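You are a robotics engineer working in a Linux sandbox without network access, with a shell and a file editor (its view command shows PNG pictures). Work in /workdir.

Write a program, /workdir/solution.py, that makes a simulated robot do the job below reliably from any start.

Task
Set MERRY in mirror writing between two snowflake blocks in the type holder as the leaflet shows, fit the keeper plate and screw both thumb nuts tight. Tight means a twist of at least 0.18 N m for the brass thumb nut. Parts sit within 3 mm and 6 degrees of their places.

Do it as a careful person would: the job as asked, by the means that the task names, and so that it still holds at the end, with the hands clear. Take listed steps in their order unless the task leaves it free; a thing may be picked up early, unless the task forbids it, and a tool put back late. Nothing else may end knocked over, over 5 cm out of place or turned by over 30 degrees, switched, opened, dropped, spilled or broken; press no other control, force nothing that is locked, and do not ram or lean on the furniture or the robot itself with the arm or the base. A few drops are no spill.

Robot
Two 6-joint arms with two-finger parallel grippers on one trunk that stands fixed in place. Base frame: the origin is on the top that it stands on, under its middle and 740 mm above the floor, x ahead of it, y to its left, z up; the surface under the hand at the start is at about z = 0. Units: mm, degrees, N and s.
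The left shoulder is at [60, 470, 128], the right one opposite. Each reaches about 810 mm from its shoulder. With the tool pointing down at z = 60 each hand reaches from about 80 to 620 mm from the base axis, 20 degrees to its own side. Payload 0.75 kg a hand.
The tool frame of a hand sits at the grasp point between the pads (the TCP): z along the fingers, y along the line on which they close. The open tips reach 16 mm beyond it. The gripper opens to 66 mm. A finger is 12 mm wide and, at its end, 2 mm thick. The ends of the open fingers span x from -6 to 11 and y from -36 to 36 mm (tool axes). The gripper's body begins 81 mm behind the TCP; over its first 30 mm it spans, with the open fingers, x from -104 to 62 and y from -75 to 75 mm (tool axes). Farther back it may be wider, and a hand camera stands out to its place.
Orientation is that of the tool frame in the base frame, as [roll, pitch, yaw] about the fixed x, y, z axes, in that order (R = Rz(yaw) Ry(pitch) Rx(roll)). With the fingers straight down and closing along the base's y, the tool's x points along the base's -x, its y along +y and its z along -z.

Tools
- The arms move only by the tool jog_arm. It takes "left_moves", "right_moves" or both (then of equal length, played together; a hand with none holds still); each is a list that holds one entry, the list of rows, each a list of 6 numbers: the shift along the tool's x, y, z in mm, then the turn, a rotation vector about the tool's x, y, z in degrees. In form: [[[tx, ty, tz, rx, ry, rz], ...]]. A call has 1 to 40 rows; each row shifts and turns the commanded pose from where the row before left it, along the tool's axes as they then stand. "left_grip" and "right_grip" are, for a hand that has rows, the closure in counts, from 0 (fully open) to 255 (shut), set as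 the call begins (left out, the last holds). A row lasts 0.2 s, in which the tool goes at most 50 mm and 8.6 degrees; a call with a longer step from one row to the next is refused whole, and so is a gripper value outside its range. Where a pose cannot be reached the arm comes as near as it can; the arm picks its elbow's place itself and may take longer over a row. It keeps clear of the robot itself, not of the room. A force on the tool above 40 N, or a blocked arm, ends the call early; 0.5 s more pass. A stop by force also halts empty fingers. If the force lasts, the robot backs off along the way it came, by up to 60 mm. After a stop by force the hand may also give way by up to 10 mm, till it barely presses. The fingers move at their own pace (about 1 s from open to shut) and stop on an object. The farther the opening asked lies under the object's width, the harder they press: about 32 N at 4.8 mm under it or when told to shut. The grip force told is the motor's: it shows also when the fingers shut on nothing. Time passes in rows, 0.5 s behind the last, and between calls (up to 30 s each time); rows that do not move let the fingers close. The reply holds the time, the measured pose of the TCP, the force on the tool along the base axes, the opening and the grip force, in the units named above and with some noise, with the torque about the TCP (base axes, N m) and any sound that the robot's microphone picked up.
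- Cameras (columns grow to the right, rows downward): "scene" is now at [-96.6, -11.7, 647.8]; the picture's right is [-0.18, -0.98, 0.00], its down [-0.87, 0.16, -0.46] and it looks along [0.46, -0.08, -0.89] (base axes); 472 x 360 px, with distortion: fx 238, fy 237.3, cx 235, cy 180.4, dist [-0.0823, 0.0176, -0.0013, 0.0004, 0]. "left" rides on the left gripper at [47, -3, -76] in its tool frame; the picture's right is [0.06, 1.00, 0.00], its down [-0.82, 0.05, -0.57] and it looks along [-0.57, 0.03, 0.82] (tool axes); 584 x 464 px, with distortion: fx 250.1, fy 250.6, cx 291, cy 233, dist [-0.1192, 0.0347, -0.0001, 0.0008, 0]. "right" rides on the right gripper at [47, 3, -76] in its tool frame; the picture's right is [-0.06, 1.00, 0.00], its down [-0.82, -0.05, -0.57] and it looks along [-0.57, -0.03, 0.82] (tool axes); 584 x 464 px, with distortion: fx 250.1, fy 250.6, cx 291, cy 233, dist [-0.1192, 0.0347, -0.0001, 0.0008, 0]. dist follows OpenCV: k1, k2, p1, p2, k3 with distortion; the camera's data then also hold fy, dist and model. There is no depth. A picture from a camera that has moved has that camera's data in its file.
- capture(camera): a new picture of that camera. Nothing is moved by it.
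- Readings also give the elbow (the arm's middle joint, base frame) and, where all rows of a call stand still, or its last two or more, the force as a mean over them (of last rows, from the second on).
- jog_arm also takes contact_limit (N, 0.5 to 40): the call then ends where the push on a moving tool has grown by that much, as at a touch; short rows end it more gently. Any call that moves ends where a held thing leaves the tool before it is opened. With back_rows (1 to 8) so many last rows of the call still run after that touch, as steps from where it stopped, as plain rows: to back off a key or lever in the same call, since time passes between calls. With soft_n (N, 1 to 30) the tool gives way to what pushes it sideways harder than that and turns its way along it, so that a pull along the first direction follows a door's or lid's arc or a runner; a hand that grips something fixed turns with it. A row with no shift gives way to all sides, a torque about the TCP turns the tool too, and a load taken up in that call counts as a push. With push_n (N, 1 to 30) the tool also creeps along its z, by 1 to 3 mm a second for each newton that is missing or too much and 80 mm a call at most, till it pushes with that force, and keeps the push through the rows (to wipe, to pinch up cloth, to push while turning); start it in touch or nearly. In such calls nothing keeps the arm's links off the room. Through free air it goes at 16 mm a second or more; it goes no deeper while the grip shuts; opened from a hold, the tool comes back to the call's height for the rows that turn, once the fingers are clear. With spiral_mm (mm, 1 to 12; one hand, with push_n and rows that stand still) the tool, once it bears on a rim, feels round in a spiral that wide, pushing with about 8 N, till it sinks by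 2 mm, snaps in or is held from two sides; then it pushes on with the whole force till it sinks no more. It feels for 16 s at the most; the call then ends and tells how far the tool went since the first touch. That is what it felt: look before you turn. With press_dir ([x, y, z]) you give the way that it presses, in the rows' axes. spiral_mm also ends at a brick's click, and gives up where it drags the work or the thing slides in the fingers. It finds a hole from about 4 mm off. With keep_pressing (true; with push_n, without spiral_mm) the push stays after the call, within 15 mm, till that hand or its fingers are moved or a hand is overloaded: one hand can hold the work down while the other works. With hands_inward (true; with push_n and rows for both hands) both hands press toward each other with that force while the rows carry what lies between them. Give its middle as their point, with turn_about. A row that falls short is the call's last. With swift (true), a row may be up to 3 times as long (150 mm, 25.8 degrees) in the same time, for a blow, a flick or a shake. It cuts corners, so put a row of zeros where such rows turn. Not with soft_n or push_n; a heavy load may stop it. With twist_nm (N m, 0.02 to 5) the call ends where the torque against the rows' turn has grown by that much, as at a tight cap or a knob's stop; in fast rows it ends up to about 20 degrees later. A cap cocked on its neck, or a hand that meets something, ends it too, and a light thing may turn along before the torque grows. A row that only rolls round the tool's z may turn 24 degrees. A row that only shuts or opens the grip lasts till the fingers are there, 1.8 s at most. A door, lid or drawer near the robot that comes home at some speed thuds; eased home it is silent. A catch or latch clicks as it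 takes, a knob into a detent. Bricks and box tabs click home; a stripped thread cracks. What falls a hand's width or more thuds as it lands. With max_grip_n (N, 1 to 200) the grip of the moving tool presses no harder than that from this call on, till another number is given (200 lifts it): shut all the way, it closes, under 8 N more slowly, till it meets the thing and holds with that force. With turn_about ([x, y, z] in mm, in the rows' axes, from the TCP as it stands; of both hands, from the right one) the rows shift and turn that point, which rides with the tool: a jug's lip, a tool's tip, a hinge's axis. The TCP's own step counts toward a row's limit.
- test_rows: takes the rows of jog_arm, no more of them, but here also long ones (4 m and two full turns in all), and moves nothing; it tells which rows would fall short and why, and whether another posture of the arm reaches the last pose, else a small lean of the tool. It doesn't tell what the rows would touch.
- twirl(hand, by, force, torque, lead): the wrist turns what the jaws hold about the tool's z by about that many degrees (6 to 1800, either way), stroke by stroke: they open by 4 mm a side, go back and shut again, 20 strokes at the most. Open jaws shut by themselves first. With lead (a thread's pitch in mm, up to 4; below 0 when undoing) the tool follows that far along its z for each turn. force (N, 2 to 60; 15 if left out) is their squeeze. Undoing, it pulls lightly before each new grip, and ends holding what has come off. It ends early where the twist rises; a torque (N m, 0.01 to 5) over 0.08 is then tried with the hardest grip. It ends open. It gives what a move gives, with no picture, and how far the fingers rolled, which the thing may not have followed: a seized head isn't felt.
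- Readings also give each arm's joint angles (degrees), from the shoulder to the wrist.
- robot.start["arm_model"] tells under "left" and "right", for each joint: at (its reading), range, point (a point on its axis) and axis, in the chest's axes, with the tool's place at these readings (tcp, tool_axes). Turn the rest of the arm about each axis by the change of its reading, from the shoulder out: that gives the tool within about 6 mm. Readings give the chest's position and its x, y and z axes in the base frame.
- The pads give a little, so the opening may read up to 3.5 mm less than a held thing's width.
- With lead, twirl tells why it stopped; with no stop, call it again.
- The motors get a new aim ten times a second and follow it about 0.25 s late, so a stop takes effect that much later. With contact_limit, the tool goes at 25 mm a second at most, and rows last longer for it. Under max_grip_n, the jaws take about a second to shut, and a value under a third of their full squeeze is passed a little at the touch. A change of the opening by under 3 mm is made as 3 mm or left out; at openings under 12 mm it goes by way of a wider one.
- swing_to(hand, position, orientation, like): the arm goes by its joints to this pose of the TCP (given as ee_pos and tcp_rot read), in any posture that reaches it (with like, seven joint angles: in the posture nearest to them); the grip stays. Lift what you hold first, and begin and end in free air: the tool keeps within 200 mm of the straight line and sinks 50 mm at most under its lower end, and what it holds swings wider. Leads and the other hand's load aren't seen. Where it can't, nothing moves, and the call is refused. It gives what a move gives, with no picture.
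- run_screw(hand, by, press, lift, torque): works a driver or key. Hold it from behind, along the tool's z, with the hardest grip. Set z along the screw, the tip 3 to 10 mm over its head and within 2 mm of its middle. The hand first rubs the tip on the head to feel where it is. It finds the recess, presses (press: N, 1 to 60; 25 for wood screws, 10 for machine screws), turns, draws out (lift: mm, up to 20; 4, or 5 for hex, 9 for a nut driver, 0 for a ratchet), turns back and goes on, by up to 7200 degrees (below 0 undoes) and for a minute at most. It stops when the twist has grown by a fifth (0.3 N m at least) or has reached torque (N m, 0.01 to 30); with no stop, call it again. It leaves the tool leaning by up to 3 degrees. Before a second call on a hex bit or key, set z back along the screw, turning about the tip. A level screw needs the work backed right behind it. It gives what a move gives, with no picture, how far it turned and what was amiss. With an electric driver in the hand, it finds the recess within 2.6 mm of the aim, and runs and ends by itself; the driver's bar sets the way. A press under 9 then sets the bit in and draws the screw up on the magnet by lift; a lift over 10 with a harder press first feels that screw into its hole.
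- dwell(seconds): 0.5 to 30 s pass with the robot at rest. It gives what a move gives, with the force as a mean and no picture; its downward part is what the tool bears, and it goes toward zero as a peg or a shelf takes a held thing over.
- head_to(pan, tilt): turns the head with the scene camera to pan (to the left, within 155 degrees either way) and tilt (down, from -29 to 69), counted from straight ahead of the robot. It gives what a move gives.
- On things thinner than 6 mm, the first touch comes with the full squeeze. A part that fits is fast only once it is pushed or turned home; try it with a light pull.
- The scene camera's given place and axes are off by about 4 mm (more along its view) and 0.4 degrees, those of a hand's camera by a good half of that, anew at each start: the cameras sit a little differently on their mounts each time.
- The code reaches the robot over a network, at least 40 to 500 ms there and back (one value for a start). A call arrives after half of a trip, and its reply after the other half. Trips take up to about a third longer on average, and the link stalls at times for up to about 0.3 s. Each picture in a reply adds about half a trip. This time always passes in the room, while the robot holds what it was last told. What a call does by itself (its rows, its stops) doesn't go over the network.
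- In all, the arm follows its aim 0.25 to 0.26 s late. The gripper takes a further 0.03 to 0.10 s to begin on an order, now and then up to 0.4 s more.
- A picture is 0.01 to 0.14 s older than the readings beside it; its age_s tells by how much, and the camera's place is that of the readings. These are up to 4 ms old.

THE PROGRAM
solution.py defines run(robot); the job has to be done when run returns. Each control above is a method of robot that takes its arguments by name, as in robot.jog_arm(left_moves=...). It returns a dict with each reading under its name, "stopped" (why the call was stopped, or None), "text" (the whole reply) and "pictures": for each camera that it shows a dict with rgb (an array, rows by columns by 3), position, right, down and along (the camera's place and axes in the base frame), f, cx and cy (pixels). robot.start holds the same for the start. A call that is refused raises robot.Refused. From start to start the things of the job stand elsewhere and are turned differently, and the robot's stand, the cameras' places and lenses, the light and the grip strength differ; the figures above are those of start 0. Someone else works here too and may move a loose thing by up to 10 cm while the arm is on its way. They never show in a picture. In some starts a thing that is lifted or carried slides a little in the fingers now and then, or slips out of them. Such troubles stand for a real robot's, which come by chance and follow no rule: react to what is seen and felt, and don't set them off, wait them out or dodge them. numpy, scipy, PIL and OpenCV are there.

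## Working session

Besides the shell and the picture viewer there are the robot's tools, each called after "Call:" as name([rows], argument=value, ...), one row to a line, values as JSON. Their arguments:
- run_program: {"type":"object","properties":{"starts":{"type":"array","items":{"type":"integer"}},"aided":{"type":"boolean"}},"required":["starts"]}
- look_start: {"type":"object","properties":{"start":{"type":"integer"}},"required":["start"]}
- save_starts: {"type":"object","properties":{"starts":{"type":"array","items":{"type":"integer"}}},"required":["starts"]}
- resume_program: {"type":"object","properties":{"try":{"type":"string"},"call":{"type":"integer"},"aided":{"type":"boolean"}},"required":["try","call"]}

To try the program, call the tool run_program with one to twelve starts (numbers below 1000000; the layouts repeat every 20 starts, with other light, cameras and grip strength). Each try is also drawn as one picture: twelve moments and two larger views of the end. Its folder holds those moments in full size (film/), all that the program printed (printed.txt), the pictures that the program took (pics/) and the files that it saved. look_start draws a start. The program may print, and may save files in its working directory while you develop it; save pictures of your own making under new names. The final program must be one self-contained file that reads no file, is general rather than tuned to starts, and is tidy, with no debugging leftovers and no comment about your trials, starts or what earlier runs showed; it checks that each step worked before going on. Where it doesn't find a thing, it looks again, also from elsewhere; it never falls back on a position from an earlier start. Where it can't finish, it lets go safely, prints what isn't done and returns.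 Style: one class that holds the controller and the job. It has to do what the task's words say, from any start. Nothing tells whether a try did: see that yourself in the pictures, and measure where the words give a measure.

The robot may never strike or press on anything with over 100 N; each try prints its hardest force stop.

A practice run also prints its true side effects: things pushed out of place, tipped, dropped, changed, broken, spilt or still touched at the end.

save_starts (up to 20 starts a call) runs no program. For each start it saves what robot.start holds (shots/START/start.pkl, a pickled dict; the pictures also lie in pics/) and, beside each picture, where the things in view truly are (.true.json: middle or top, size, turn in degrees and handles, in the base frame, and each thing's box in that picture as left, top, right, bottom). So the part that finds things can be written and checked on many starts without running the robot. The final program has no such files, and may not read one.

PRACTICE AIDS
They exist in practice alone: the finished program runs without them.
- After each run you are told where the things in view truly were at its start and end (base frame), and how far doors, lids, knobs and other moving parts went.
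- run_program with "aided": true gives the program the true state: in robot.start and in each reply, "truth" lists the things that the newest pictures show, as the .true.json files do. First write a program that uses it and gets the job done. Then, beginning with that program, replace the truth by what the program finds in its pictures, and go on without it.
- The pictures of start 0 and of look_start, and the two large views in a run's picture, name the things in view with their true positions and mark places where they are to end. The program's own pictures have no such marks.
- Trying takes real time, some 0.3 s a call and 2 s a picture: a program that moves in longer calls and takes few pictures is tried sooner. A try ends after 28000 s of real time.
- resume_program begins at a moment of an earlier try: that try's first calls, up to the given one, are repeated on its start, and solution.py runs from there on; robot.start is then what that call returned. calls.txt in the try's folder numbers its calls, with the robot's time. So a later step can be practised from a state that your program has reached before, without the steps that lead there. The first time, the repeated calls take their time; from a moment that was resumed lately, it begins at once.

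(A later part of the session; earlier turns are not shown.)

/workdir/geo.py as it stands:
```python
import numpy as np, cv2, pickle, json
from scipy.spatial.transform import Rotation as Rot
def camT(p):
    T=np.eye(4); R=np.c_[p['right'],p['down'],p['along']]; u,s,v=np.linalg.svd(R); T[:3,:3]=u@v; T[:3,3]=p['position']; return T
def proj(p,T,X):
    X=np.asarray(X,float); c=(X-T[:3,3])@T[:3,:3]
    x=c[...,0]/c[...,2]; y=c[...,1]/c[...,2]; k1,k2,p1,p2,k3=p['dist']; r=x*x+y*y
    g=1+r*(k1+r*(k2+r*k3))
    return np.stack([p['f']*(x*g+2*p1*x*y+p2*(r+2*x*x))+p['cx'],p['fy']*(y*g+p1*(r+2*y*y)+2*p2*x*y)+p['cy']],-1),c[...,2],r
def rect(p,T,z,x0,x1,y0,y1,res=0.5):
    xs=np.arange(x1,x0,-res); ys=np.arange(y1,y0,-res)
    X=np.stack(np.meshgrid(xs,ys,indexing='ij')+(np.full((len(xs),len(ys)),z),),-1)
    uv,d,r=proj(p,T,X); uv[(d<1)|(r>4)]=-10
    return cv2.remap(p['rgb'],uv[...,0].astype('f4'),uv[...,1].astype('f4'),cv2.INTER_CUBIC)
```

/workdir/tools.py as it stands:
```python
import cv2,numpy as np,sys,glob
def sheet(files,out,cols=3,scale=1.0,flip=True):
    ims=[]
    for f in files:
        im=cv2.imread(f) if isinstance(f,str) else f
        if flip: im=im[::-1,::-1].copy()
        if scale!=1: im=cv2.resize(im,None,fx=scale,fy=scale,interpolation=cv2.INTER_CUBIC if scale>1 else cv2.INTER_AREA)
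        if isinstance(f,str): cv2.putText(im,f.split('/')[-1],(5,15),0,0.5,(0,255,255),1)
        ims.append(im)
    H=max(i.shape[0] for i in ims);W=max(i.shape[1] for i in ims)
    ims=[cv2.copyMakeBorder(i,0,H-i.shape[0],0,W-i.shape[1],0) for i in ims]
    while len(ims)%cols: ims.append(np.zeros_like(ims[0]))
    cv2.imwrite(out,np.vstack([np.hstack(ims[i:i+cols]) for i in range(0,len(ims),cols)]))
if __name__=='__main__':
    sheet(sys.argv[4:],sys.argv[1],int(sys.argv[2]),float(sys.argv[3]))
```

View /workdir/tmp/a.png

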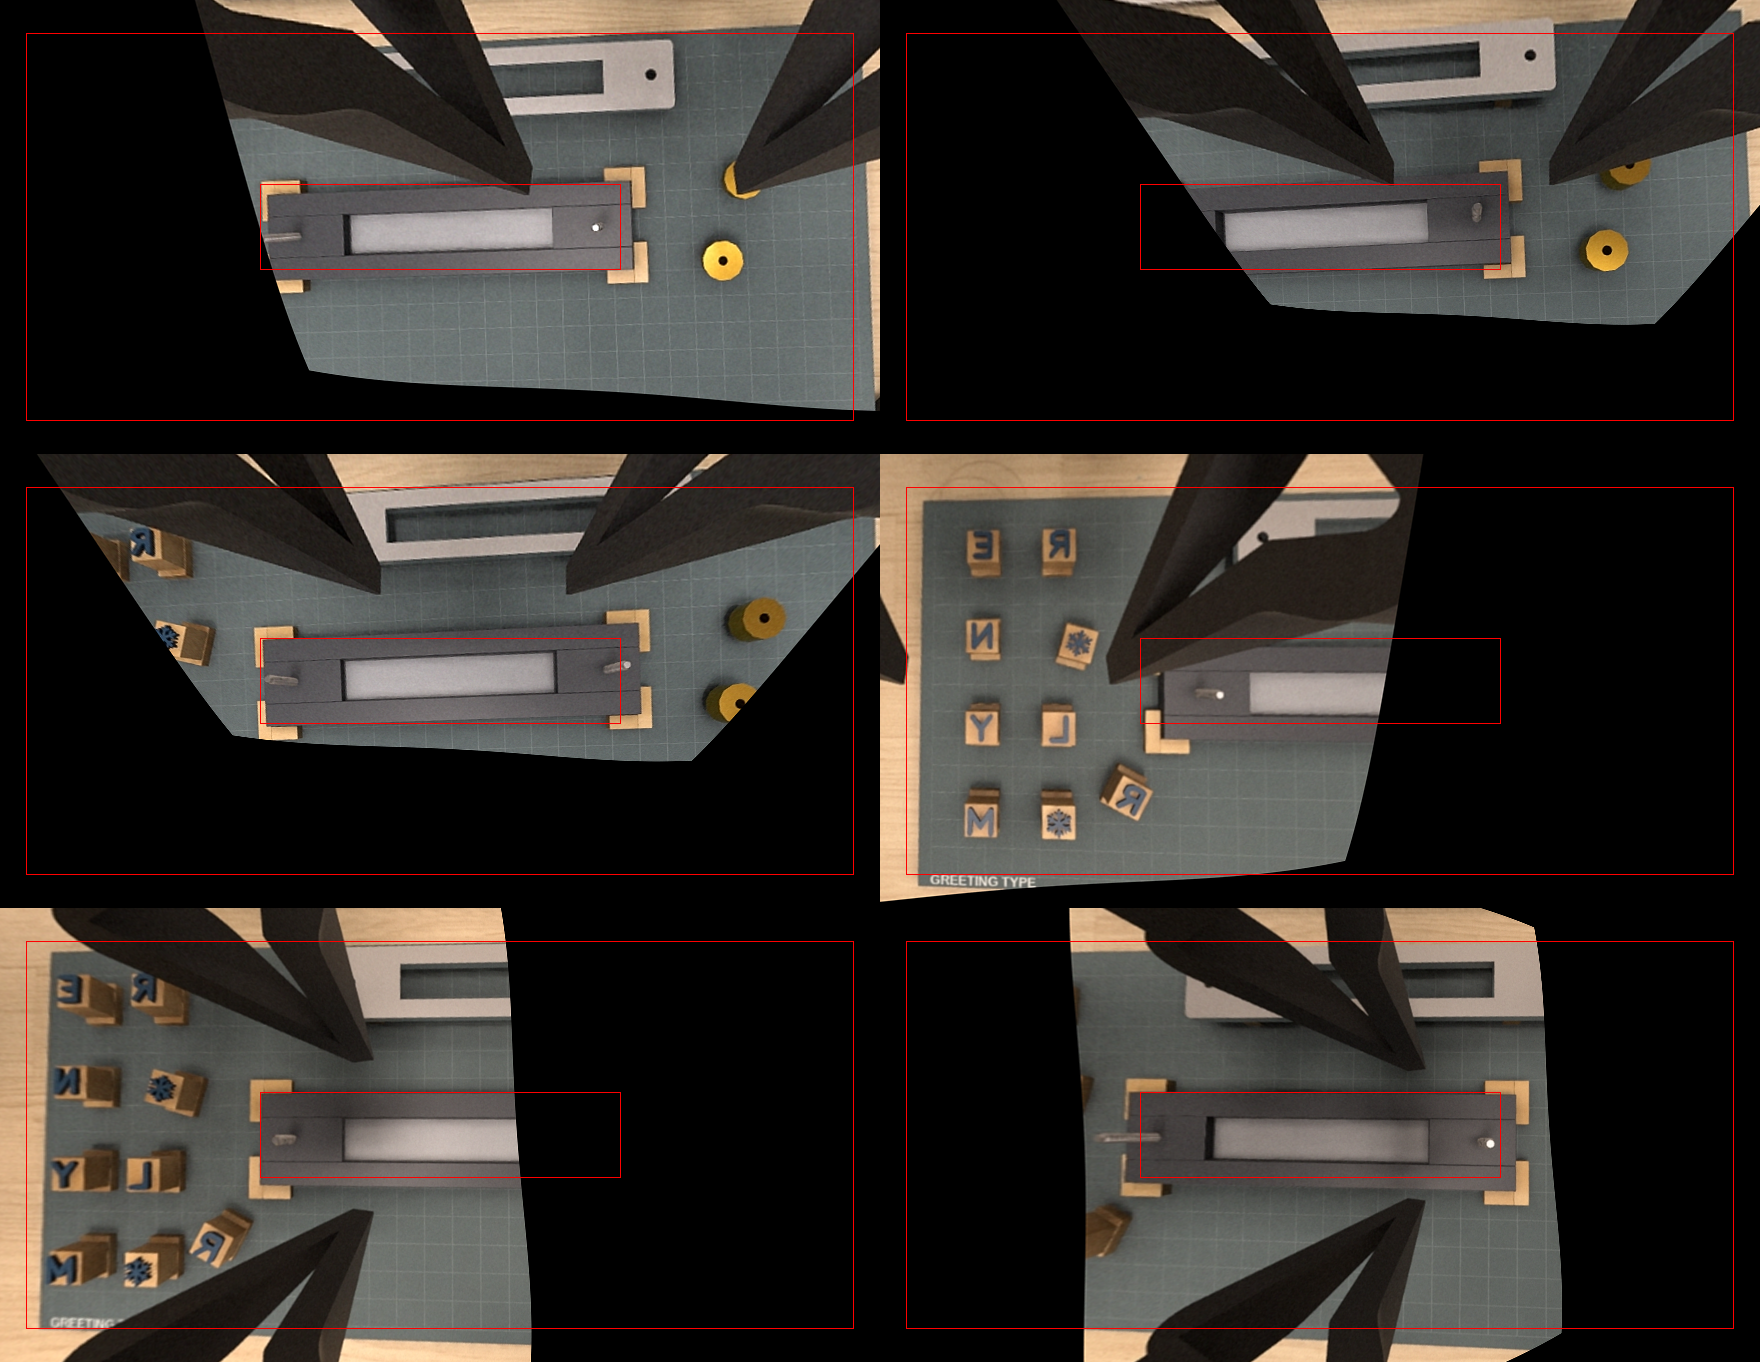

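```bash
cd /workdir; python3 -c "
import cv2,tools
ims=[cv2.imread(f'shots/{i}/pics/000_left.png')[0:230,60:400] for i in range(20)]
tools.sheet(ims,'tmp/a.png',5,1)
"; python3 -c "
import pickle
for i in range(20):
    s=pickle.load(open(f'shots/{i}/start.pkl','rb'))
    print([(p['f'],p['fy'],p['cx'],p['cy'],p['dist'][:2].tolist(),p['rgb'].shape[:2]) for p in s['pictures'].values()][0:3:2])
"
```

```text
[(238.0, 237.3, 235.0, 180.4, [-0.0823, 0.0176], (360, 472)), (250.1, 250.6, 291.0, 233.0, [-0.1192, 0.0347], (464, 584))]
[(262.4, 261.6, 235.0, 180.4, [-0.0823, 0.0176], (360, 472)), (250.1, 250.6, 291.0, 233.0, [-0.1192, 0.0347], (464, 584))]
[(254.1, 253.3, 235.0, 180.4, [-0.0823, 0.0176], (360, 472)), (250.1, 250.6, 291.0, 233.0, [-0.1192, 0.0347], (464, 584))]
[(260.8, 260.0, 235.0, 180.4, [-0.0823, 0.0176], (360, 472)), (250.1, 250.6, 291.0, 233.0, [-0.1192, 0.0347], (464, 584))]
[(253.5, 252.8, 235.0, 180.4, [-0.0823, 0.0176], (360, 472)), (250.1, 250.6, 291.0, 233.0, [-0.1192, 0.0347], (464, 584))]
[(254.9, 254.1, 235.0, 180.4, [-0.0823, 0.0176], (360, 472)), (250.1, 250.6, 291.0, 233.0, [-0.1192, 0.0347], (464, 584))]
[(249.1, 248.3, 235.0, 180.4, [-0.0823, 0.0176], (360, 472)), (250.1, 250.6, 291.0, 233.0, [-0.1192, 0.0347], (464, 584))]
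[(267.7, 266.9, 235.0, 180.4, [-0.0823, 0.0176], (360, 472)), (250.1, 250.6, 291.0, 233.0, [-0.1192, 0.0347], (464, 584))]
[(232.7, 232.0, 235.0, 180.4, [-0.0823, 0.0176], (360, 472)), (250.1, 250.6, 291.0, 233.0, [-0.1192, 0.0347], (464, 584))]
[(225.8, 225.2, 235.0, 180.4, [-0.0823, 0.0176], (360, 472)), (250.1, 250.6, 291.0, 233.0, [-0.1192, 0.0347], (464, 584))]
[(253.0, 252.3, 235.0, 180.4, [-0.0823, 0.0176], (360, 472)), (250.1, 250.6, 291.0, 233.0, [-0.1192, 0.0347], (464, 584))]
[(217.7, 217.0, 235.0, 180.4, [-0.0823, 0.0176], (360, 472)), (250.1, 250.6, 291.0, 233.0, [-0.1192, 0.0347], (464, 584))]
[(214.1, 213.4, 235.0, 180.4, [-0.0823, 0.0176], (360, 472)), (250.1, 250.6, 291.0, 233.0, [-0.1192, 0.0347], (464, 584))]
[(234.7, 234.0, 235.0, 180.4, [-0.0823, 0.0176], (360, 472)), (250.1, 250.6, 291.0, 233.0, [-0.1192, 0.0347], (464, 584))]
[(260.4, 259.6, 235.0, 180.4, [-0.0823, 0.0176], (360, 472)), (250.1, 250.6, 291.0, 233.0, [-0.1192, 0.0347], (464, 584))]
[(246.5, 245.8, 235.0, 180.4, [-0.0823, 0.0176], (360, 472)), (250.1, 250.6, 291.0, 233.0, [-0.1192, 0.0347], (464, 584))]
[(206.5, 205.9, 235.0, 180.4, [-0.0823, 0.0176], (360, 472)), (250.1, 250.6, 291.0, 233.0, [-0.1192, 0.0347], (464, 584))]
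[(246.9, 246.2, 235.0, 180.4, [-0.0823, 0.0176], (360, 472)), (250.1, 250.6, 291.0, 233.0, [-0.1192, 0.0347], (464, 584))]
[(261.8, 261.0, 235.0, 180.4, [-0.0823, 0.0176], (360, 472)), (250.1, 250.6, 291.0, 233.0, [-0.1192, 0.0347], (464, 584))]
[(242.9, 242.2, 235.0, 180.4, [-0.0823, 0.0176], (360, 472)), (250.1, 250.6, 291.0, 233.0, [-0.1192, 0.0347], (464, 584))]
```

View /workdir/tmp/a.png

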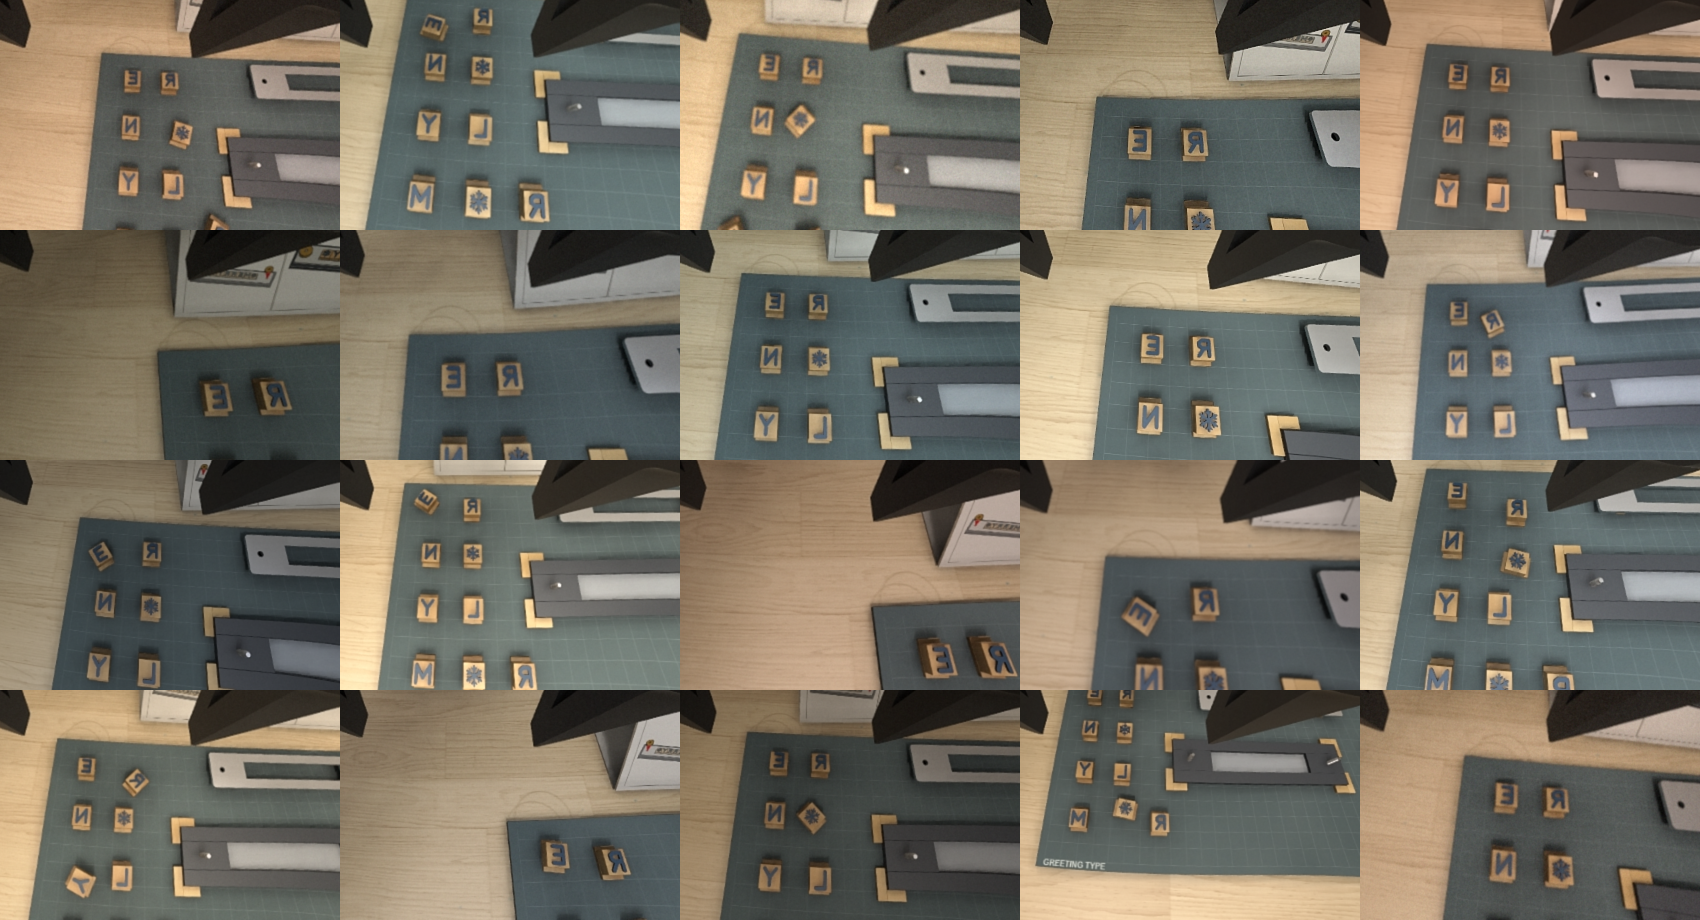

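```bash
cd /workdir; cat >> geo.py <<'EOF'
from scipy import ndimage as ndi, optimize as opt
def rays(p,uv):
    K=np.array([[p['f'],0,p['cx']],[0,p['fy'],p['cy']],[0,0,1]])
    n=cv2.undistortPointsIter(np.asarray(uv,float).reshape(-1,1,2),K,np.asarray(p['dist'],float),None,None,(3,30,1e-9)).reshape(-1,2)
    return np.c_[n,np.ones(len(n))]
def hit(T,d,z):
    w=d@T[:3,:3].T; return T[:3,3]+w*((z-T[2,3])/w[:,2])[:,None]
def nudge(T,v):
    U=T.copy(); U[:3,:3]=Rot.from_rotvec(v[3:]).as_matrix()@T[:3,:3]; U[:3,3]+=v[:3]; return U
def matmask(p):
    f=cv2.GaussianBlur(p['rgb'].astype('f4'),(0,0),1.5)+4
    L=np.log(f); a=L[...,0]-L[...,1]; b=L[...,2]-L[...,1]
    return a,b,L.mean(2)
EOF
python3 -c "
from geo import *
import tools
ims=[]
for i in [0,1,2,5,9,12,15,19]:
    s=pickle.load(open(f'shots/{i}/start.pkl','rb')); p=s['pictures']['left']
    a,b,l=matmask(p)
    t=a+0.6*b
    g=np.log(p['rgb'].astype('f4').mean(2)+8)
    r=cv2.GaussianBlur(g,(0,0),0.9)-cv2.GaussianBlur(g,(0,0),2.2)
    ims+= [np.dstack([np.clip(128+t*400,0,255).astype('u1')]*3)[:240],np.dstack([np.clip(128+r*3000,0,255).astype('u1')]*3)[:240]]
tools.sheet(ims,'tmp/a.png',4,0.8)
"
```

```text
(no output)
```

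View /workdir/tmp/a.png

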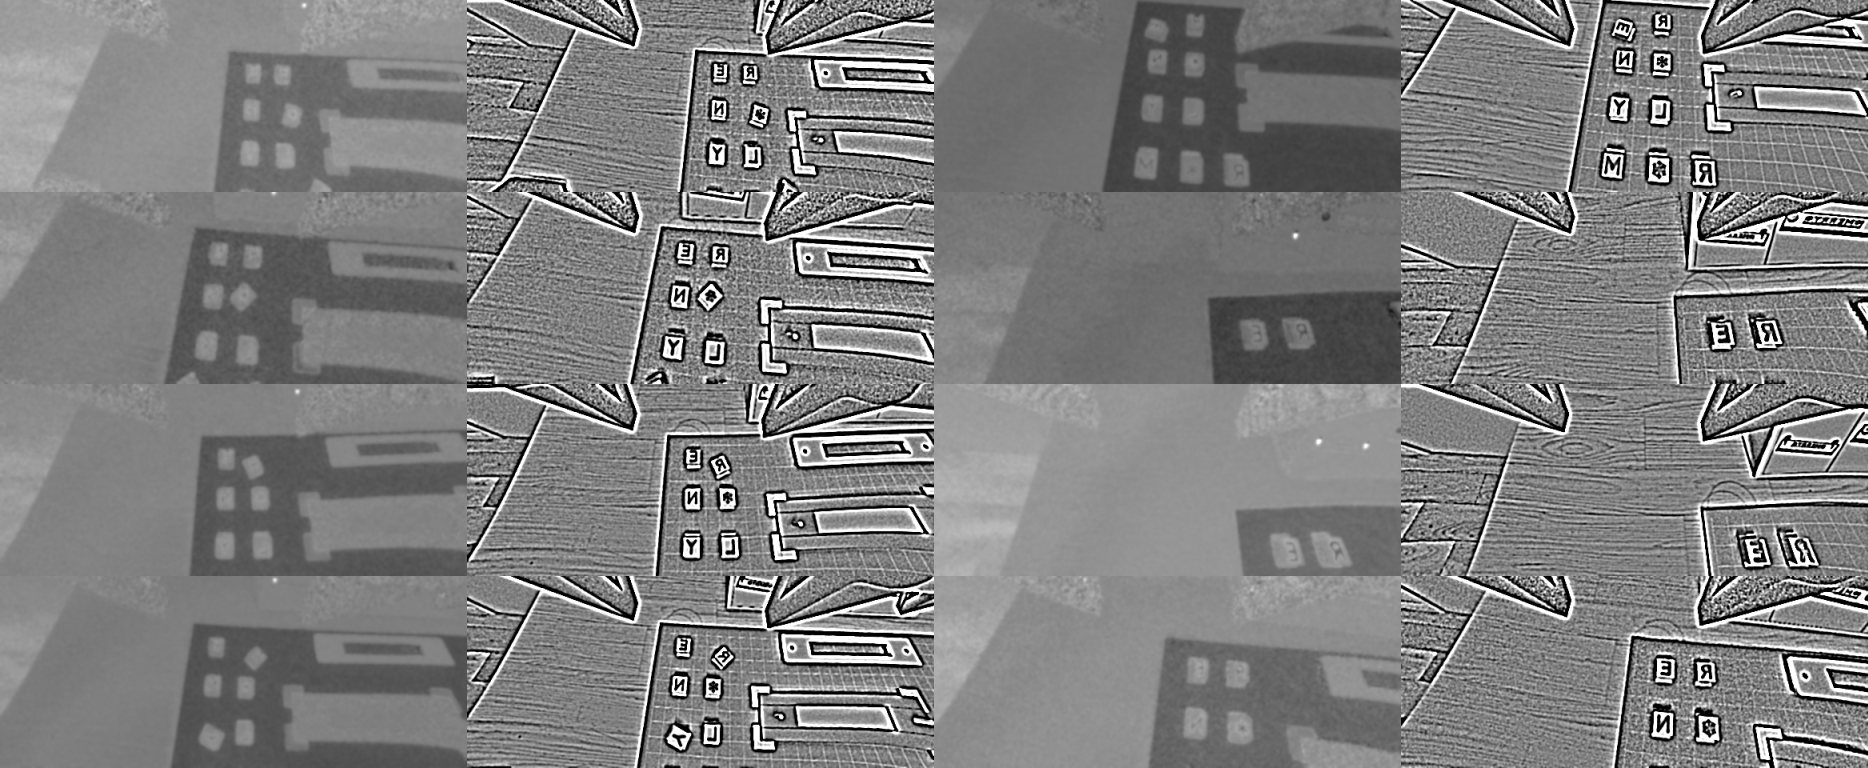

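```bash
cd /workdir; cat >> geo.py <<'EOF'
def tint(rgb,s=1.2):
    L=np.log(cv2.GaussianBlur(rgb.astype('f4'),(0,0),s)+4)
    return L[...,0]+0.6*L[...,2]-1.6*L[...,1], L.mean(2)
def mat_of(p):
    t,l=tint(p['rgb'])
    ok=l>np.log(26)
    lo=np.percentile(t[ok],3)
    lev=np.median(t[ok&(t<lo+0.07)])
    m=(ok&(t<lev+0.06)).astype('u1')
    m=cv2.morphologyEx(m,cv2.MORPH_CLOSE,np.ones((3,3),'u1'))
    return cv2.morphologyEx(m,cv2.MORPH_OPEN,np.ones((5,5),'u1'))
def ridges(p,m,s=1.1):
    g=np.log(p['rgb'].astype('f4').mean(2)+8)
    D=lambda a,b: ndi.gaussian_filter(g,s,order=(b,a))
    gx,gy,xx,xy,yy=D(1,0),D(0,1),D(2,0),D(1,1),D(0,2)
    lam=(xx+yy)/2-np.hypot((xx-yy)/2,xy)
    th=0.5*np.arctan2(2*xy,xx-yy)+np.pi/2
    nx,ny=np.cos(th),np.sin(th)
    t=-(gx*nx+gy*ny)/np.minimum(lam,-1e-9)
    e=cv2.erode(m,np.ones((7,7),'u1'))>0
    st=-(xx+yy)
    noise=1.48*np.median(np.abs(st[e]))
    k=e&(np.abs(t*nx)<=.55)&(np.abs(t*ny)<=.55)&(st>1.8*noise)
    v,u=np.nonzero(k)
    return np.c_[u+(t*nx)[k],v+(t*ny)[k]],np.c_[nx[k],ny[k]],np.minimum(st[k]/noise,6)
def gridfit(p,T0,pitch=(20,20),org=None,verbose=False):
    m=mat_of(p); uv,n,w=ridges(p,m)
    d=rays(p,uv); d2=rays(p,uv+np.c_[-n[:,1],n[:,0]]); d3=rays(p,uv+n)
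    X=hit(T0,d,8); t=hit(T0,d2,8)-X; s=hit(T0,d3,8)-X
    ax=(np.abs(t[:,0])>np.abs(t[:,1])).astype(int)
    i=np.arange(len(d))
    mmpp=np.abs(s[i,ax])
    k=(np.abs(t[i,ax])<0.45*np.abs(t[i,1-ax]))&(mmpp<2.2)&((d@T0[2,:3])<-0.2)
    d,ax,w,mmpp,X,uv=d[k],ax[k],w[k],mmpp[k],X[k],uv[k]; i=np.arange(len(d))
    P=np.array(pitch,float)[ax]
    c=np.average(X,0,w/mmpp**2); dist=np.linalg.norm(X-c,axis=1)
    def coh(v,k):
        Y=hit(nudge(T0,[0,0,v[3],*np.radians(v[:3])]),d[k],8)
        z=w[k]*np.exp(2j*np.pi*Y[np.arange(len(Y)),ax[k]]/P[k])
        a,b=z[ax[k]==0].sum(),z[ax[k]==1].sum()
        return (abs(a)+abs(b))/w[k].sum(),np.angle([a,b])
    k=np.argsort(dist)[:max(300,len(d)//3)][::2]
    cand=[(a,b,c_,h) for a in(-4,-2,0,2,4) for b in(-4,-2,0,2,4) for c_ in(-5,-2.5,0,2.5,5) for h in(-8,0,8)]
    sc=[coh(v,k)[0] for v in cand]; best=None
    for j in np.argsort(sc)[::-1][:3]:
        v=np.array(cand[j],float)
        for kk in (k,np.argsort(dist)[:2*len(d)//3][::2],i[::2]):
            r=opt.minimize(lambda v:-coh(v,kk)[0],v,method='Nelder-Mead',options=dict(initial_simplex=v+np.vstack([np.zeros(4),np.diag([1,1,1,2.])]),xatol=.05,fatol=1e-3)); v=r.x
        if best is None or r.fun<best.fun: best=r
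    v=best.x; q,ph=coh(v,i)
    T=nudge(T0,[0,0,v[3],*np.radians(v[:3])])
    T[:2,3]-=ph/2/np.pi*np.array(pitch)
    def res(v):
        Y=hit(nudge(T,v),d,8)[i,ax]
        return ((Y/P+.5)%1-.5)*P/mmpp*np.sqrt(w/4)
    r=opt.least_squares(res,np.zeros(6),loss='cauchy',f_scale=0.4,x_scale=[1,1,1,.01,.01,.01])
    T=nudge(T,r.x)
    if verbose: print(len(d),round(q,2),np.median(np.abs(r.fun)).round(2),v.round(1))
    return T,m,(uv,d,ax,w,mmpp,r.fun)
EOF
python3 -c "
from geo import *
import tools,time
log=pickle.load(open('runs/003_start0/log.pkl','rb'))
ims=[]
for i in range(len(log)):
    h,T,r,c=log[i]; p=c['pictures'][h]
    t=time.time()
    try: T,m,_=gridfit(p,camT(p),verbose=True)
    except Exception as e: print(i,e); continue
    if i not in [2,5,8,12,17,19]: continue
    im=rect(p,T,8,80,420,-390,270,0.75)[...,::-1].copy()
    f=lambda x,y:(int((270-y)/.75),int((420-x)/.75))
    for x in range(80,420,20):
        for y in range(-380,270,20): cv2.circle(im,f(x,y),1,(0,0,255))
    cv2.rectangle(im,f(395,250),f(105,-370),(0,0,255)); cv2.rectangle(im,f(282,75),f(218,-195),(0,0,255))
    ims.append(im)
tools.sheet(ims,'tmp/a.png',2,1,False)
"
```

```text
2171 0.81 0.19 [ 2.   2.5 -1.7  4.5]
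2266 0.8 0.18 [ 2.3  0.7 -1.5  1.2]
5152 0.85 0.17 [ 1.5 -0.1 -2.   1.5]
4681 0.81 0.15 [ 1.7  0.3 -2.5  1.7]
98 0.5 4.76 [ 58.7  -3.  -24.1 -56.5]
4526 0.84 0.14 [ 1.9 -0.3 -2.4  0.6]
3490 0.87 0.14 [ 1.9  0.9 -2.   1.5]
4595 0.81 0.14 [ 1.9 -0.1 -2.3  1.3]
3633 0.81 0.16 [ 1.8  0.9 -2.1  2.1]
3525 0.81 0.13 [ 1.8  0.2 -2.2  4.4]
2021 0.82 0.22 [ 1.8 -0.1 -1.8  0.6]
2011 0.82 0.21 [ 2.1 -1.8  0.6 -0.2]
3212 0.81 0.2 [ 2.3 -1.4  0.3 -3.6]
4523 0.79 0.2 [ 2.2 -1.2 -0.2 -2.1]
2803 0.74 0.21 [ 0.5 -2.2  0.2 -3.2]
3764 0.73 0.21 [ 1.5 -1.6 -0.4 -2.3]
4102 0.76 0.18 [ 1.9 -0.7 -0.3 -4. ]
3843 0.83 0.15 [ 1.7 -1.   0.2 -4.3]
4469 0.82 0.14 [ 2.  -0.7  0.2 -5.2]
4545 0.86 0.13 [ 1.9 -1.1  0.7 -5.5]
3686 0.84 0.11 [ 1.9 -0.7  0.6 -6.2]
3501 0.89 0.1 [ 1.6 -0.7  0.6 -6.5]
```

View /workdir/tmp/a.png

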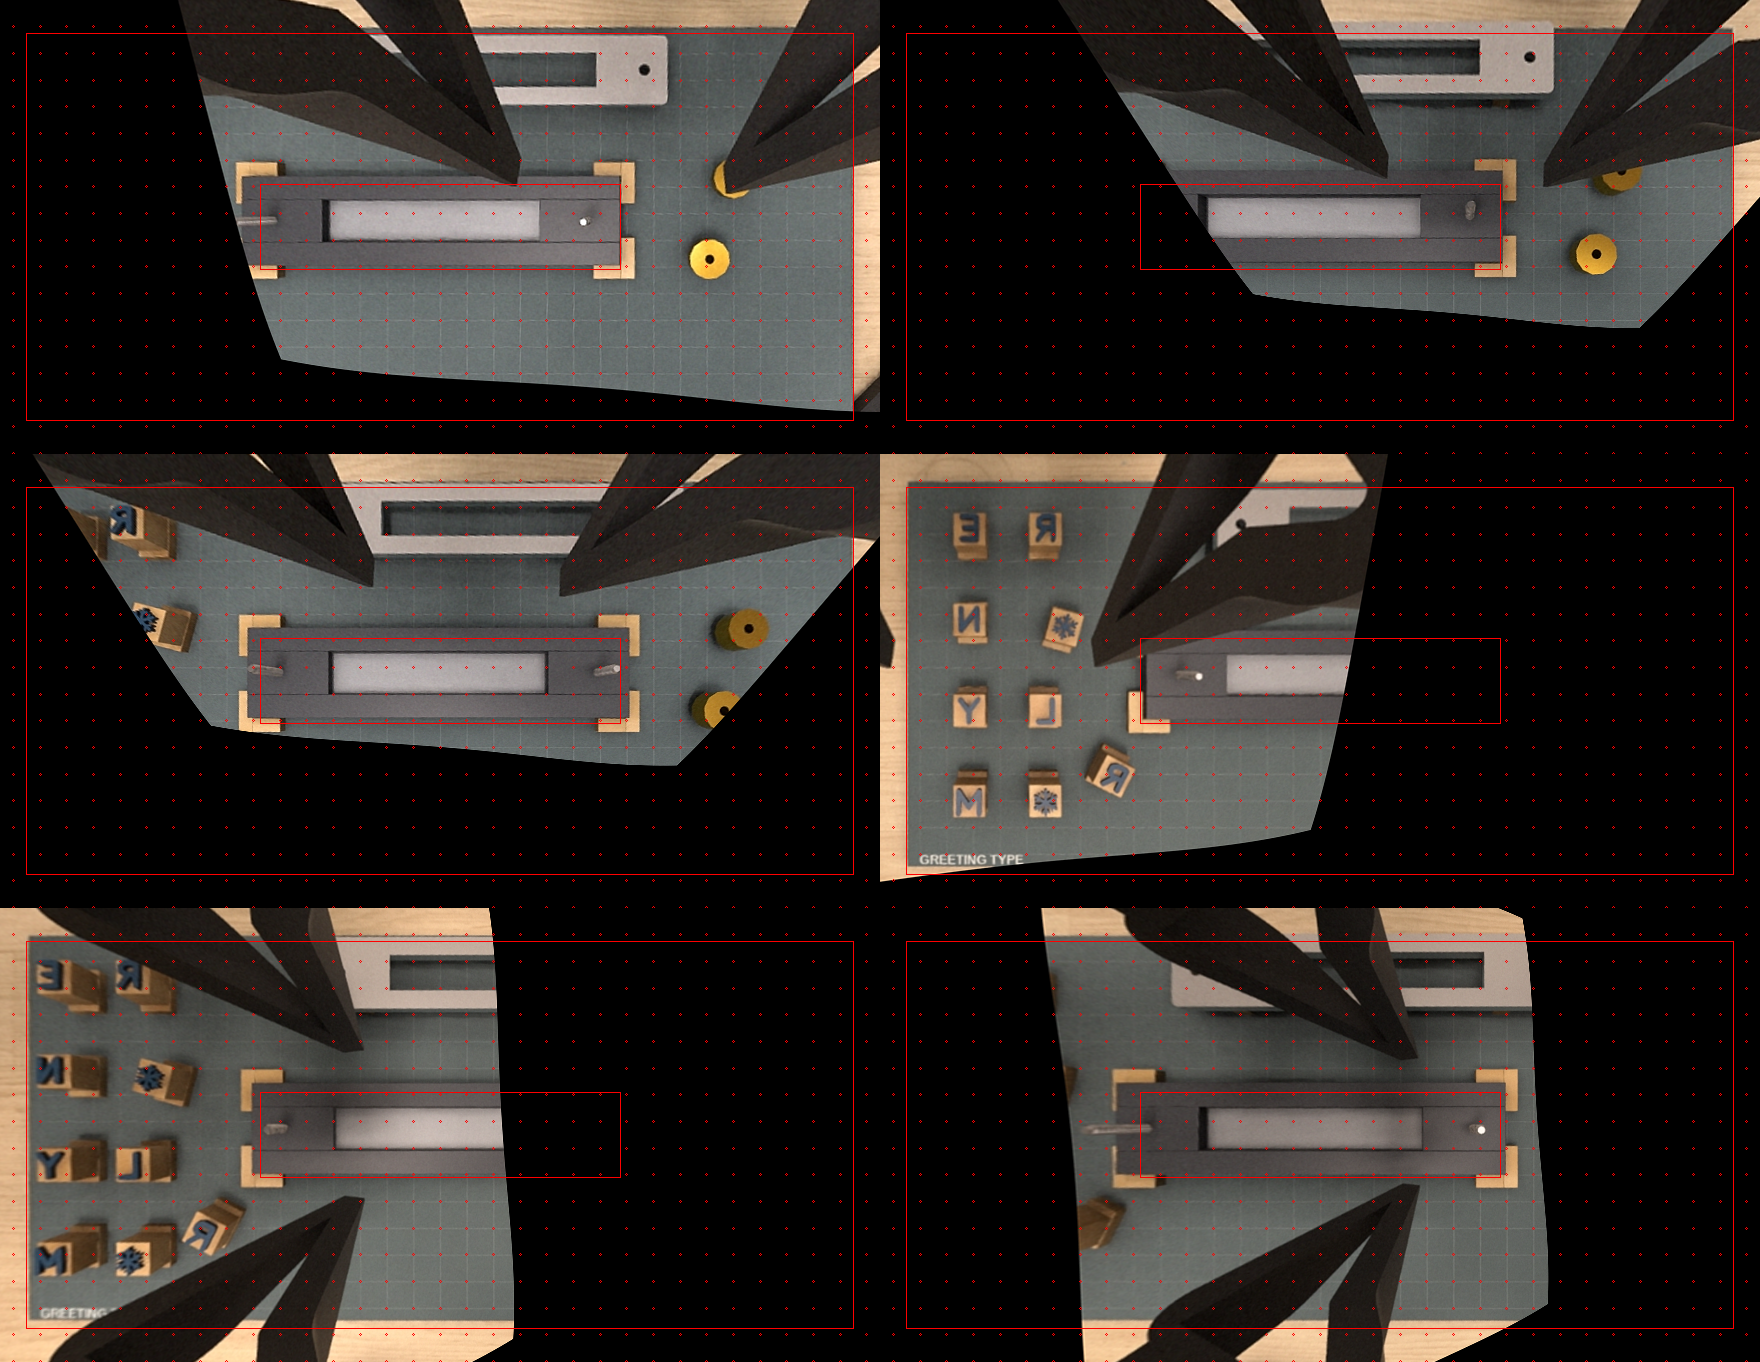

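```bash
cd /workdir; cat > meas1.py <<'EOF'
from geo import *
import tools,time
log=pickle.load(open('runs/003_start0/log.pkl','rb'))
V=[]
for i in range(len(log)):
    if i==4: continue
    h,T,r,c=log[i]; p=c['pictures'][h]
    T,m,_=gridfit(p,camT(p))
    V.append((i,p,T))
    # mat edges
    out=[]
    for name,(x0,x1,y0,y1),axis in [('xhi',(392,408,-360,240),0),('xlo',(102,118,-360,240),0),('yhi',(120,390,242,258),1),('ylo',(120,390,-378,-362),1)]:
        im=rect(p,T,8,x0,x1,y0,y1,0.1).astype('f4'); 
        if axis==1: im=im.transpose(1,0,2)
        t=im[...,0]
        ok=(t[:15].min(0)>90)&(t[-15:].max(0)<110)&(t[-15:].min(0)>35) if name[1]=='h' else (t[-15:].min(0)>90)&(t[:15].max(0)<110)&(t[:15].min(0)>35)
        if ok.sum()<300: continue
        pr=t[:,ok].mean(1); g=np.abs(np.gradient(ndi.gaussian_filter1d(pr,3))); j=g.argmax()
        out.append((name,round((x1 if axis==0 else y1)-j*0.1,1)))
    print(i,(T[:3,3]-camT(p)[:3,3]).round(1),T[:3,3].round(0),out)
pickle.dump(V,open('tmp/V.pkl','wb'))
EOF
python3 meas1.py
```

```text
0 [3.3 2.4 2.5] [231. -72. 246.] [('xhi', np.float64(399.7)), ('ylo', np.float64(-369.5))]
1 [1.6 3.1 0.9] [ 227. -171.  248.] [('xhi', np.float64(399.9)), ('ylo', np.float64(-369.4))]
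2 [2.5 2.3 1.6] [ 263. -198.  242.] [('xhi', np.float64(400.0)), ('ylo', np.float64(-369.5))]
3 [3.2 4.6 1.6] [ 220. -261.  148.] [('xhi', np.float64(399.4)), ('ylo', np.float64(-369.5))]
5 [1.9 1.9 0.5] [ 214. -169.  169.] [('xhi', np.float64(399.3)), ('ylo', np.float64(-369.2))]
6 [2.1 1.  1.4] [309. -98. 189.] [('xhi', np.float64(399.7))]
7 [3.5 3.9 1.3] [ 313. -192.  143.] [('ylo', np.float64(-369.3))]
8 [4.  1.2 2.2] [237. -80. 201.] []
9 [3.7 4.3 4.4] [220. -92. 148.] [('xhi', np.float64(399.2))]
10 [2.5 4.2 0.1] [ 256. -346.  273.] [('xhi', np.float64(399.9)), ('ylo', np.float64(-370.1))]
11 [ 7.3  0.1 -0.2] [231. 169. 232.] [('xhi', np.float64(399.6)), ('yhi', np.float64(249.7))]
12 [ 7.1 -0.5 -2.9] [265. 168. 237.] [('xhi', np.float64(399.6)), ('yhi', np.float64(249.7))]
13 [ 7.8  0.8 -1.7] [225. 169. 163.] [('xhi', np.float64(399.4)), ('yhi', np.float64(249.7))]
14 [ 8.4  0.8 -2. ] [189. 166. 138.] [('xhi', np.float64(399.8)), ('yhi', np.float64(249.5))]
15 [ 7.1  1.9 -2.3] [237. 124. 136.] [('xhi', np.float64(399.3)), ('yhi', np.float64(249.1))]
16 [ 5.4  1.2 -4. ] [235. 151. 147.] [('xlo', np.float64(110.9)), ('yhi', np.float64(249.5))]
17 [ 5.1  2.2 -4.2] [258. -14. 175.] [('xlo', np.float64(110.8)), ('yhi', np.float64(248.8))]
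18 [ 5.3  1.6 -4.3] [258. -74. 153.] [('xhi', np.float64(399.5)), ('xlo', np.float64(110.9))]
19 [ 5.9  0.7 -5.1] [ 259. -144.  152.] [('xhi', np.float64(399.5)), ('xlo', np.float64(110.9))]
20 [ 6.   0.3 -4.8] [ 259. -145.  152.] []
21 [ 5.9  0.3 -4.9] [ 259. -145.  152.] [('xhi', np.float64(401.1)), ('xlo', np.float64(111.0))]
```

```bash
cd /workdir; python3 -c "
import cv2,tools,numpy as np
P='runs/003_start0/pics/'
def crop(n,x0,y0,w,h,s):
    im=cv2.imread(P+n)[::-1,::-1][y0:y0+h,x0:x0+w]
    im=(255*(im/255.)**0.7).astype('u1')
    return cv2.resize(im,None,fx=s,fy=s,interpolation=cv2.INTER_CUBIC)
ims=[crop('011_right.png',0,230,330,234,2.7),crop('036_left.png',220,200,330,234,2.7),crop('045_left.png',150,230,330,234,2.7),crop('018_right.png',150,180,330,234,2.7),crop('034_left.png',160,230,330,234,2.7),crop('009_right.png',0,130,330,234,2.7)]
tools.sheet(ims,'tmp/a.png',2,1,False)
"
```

```text
(no output)
```

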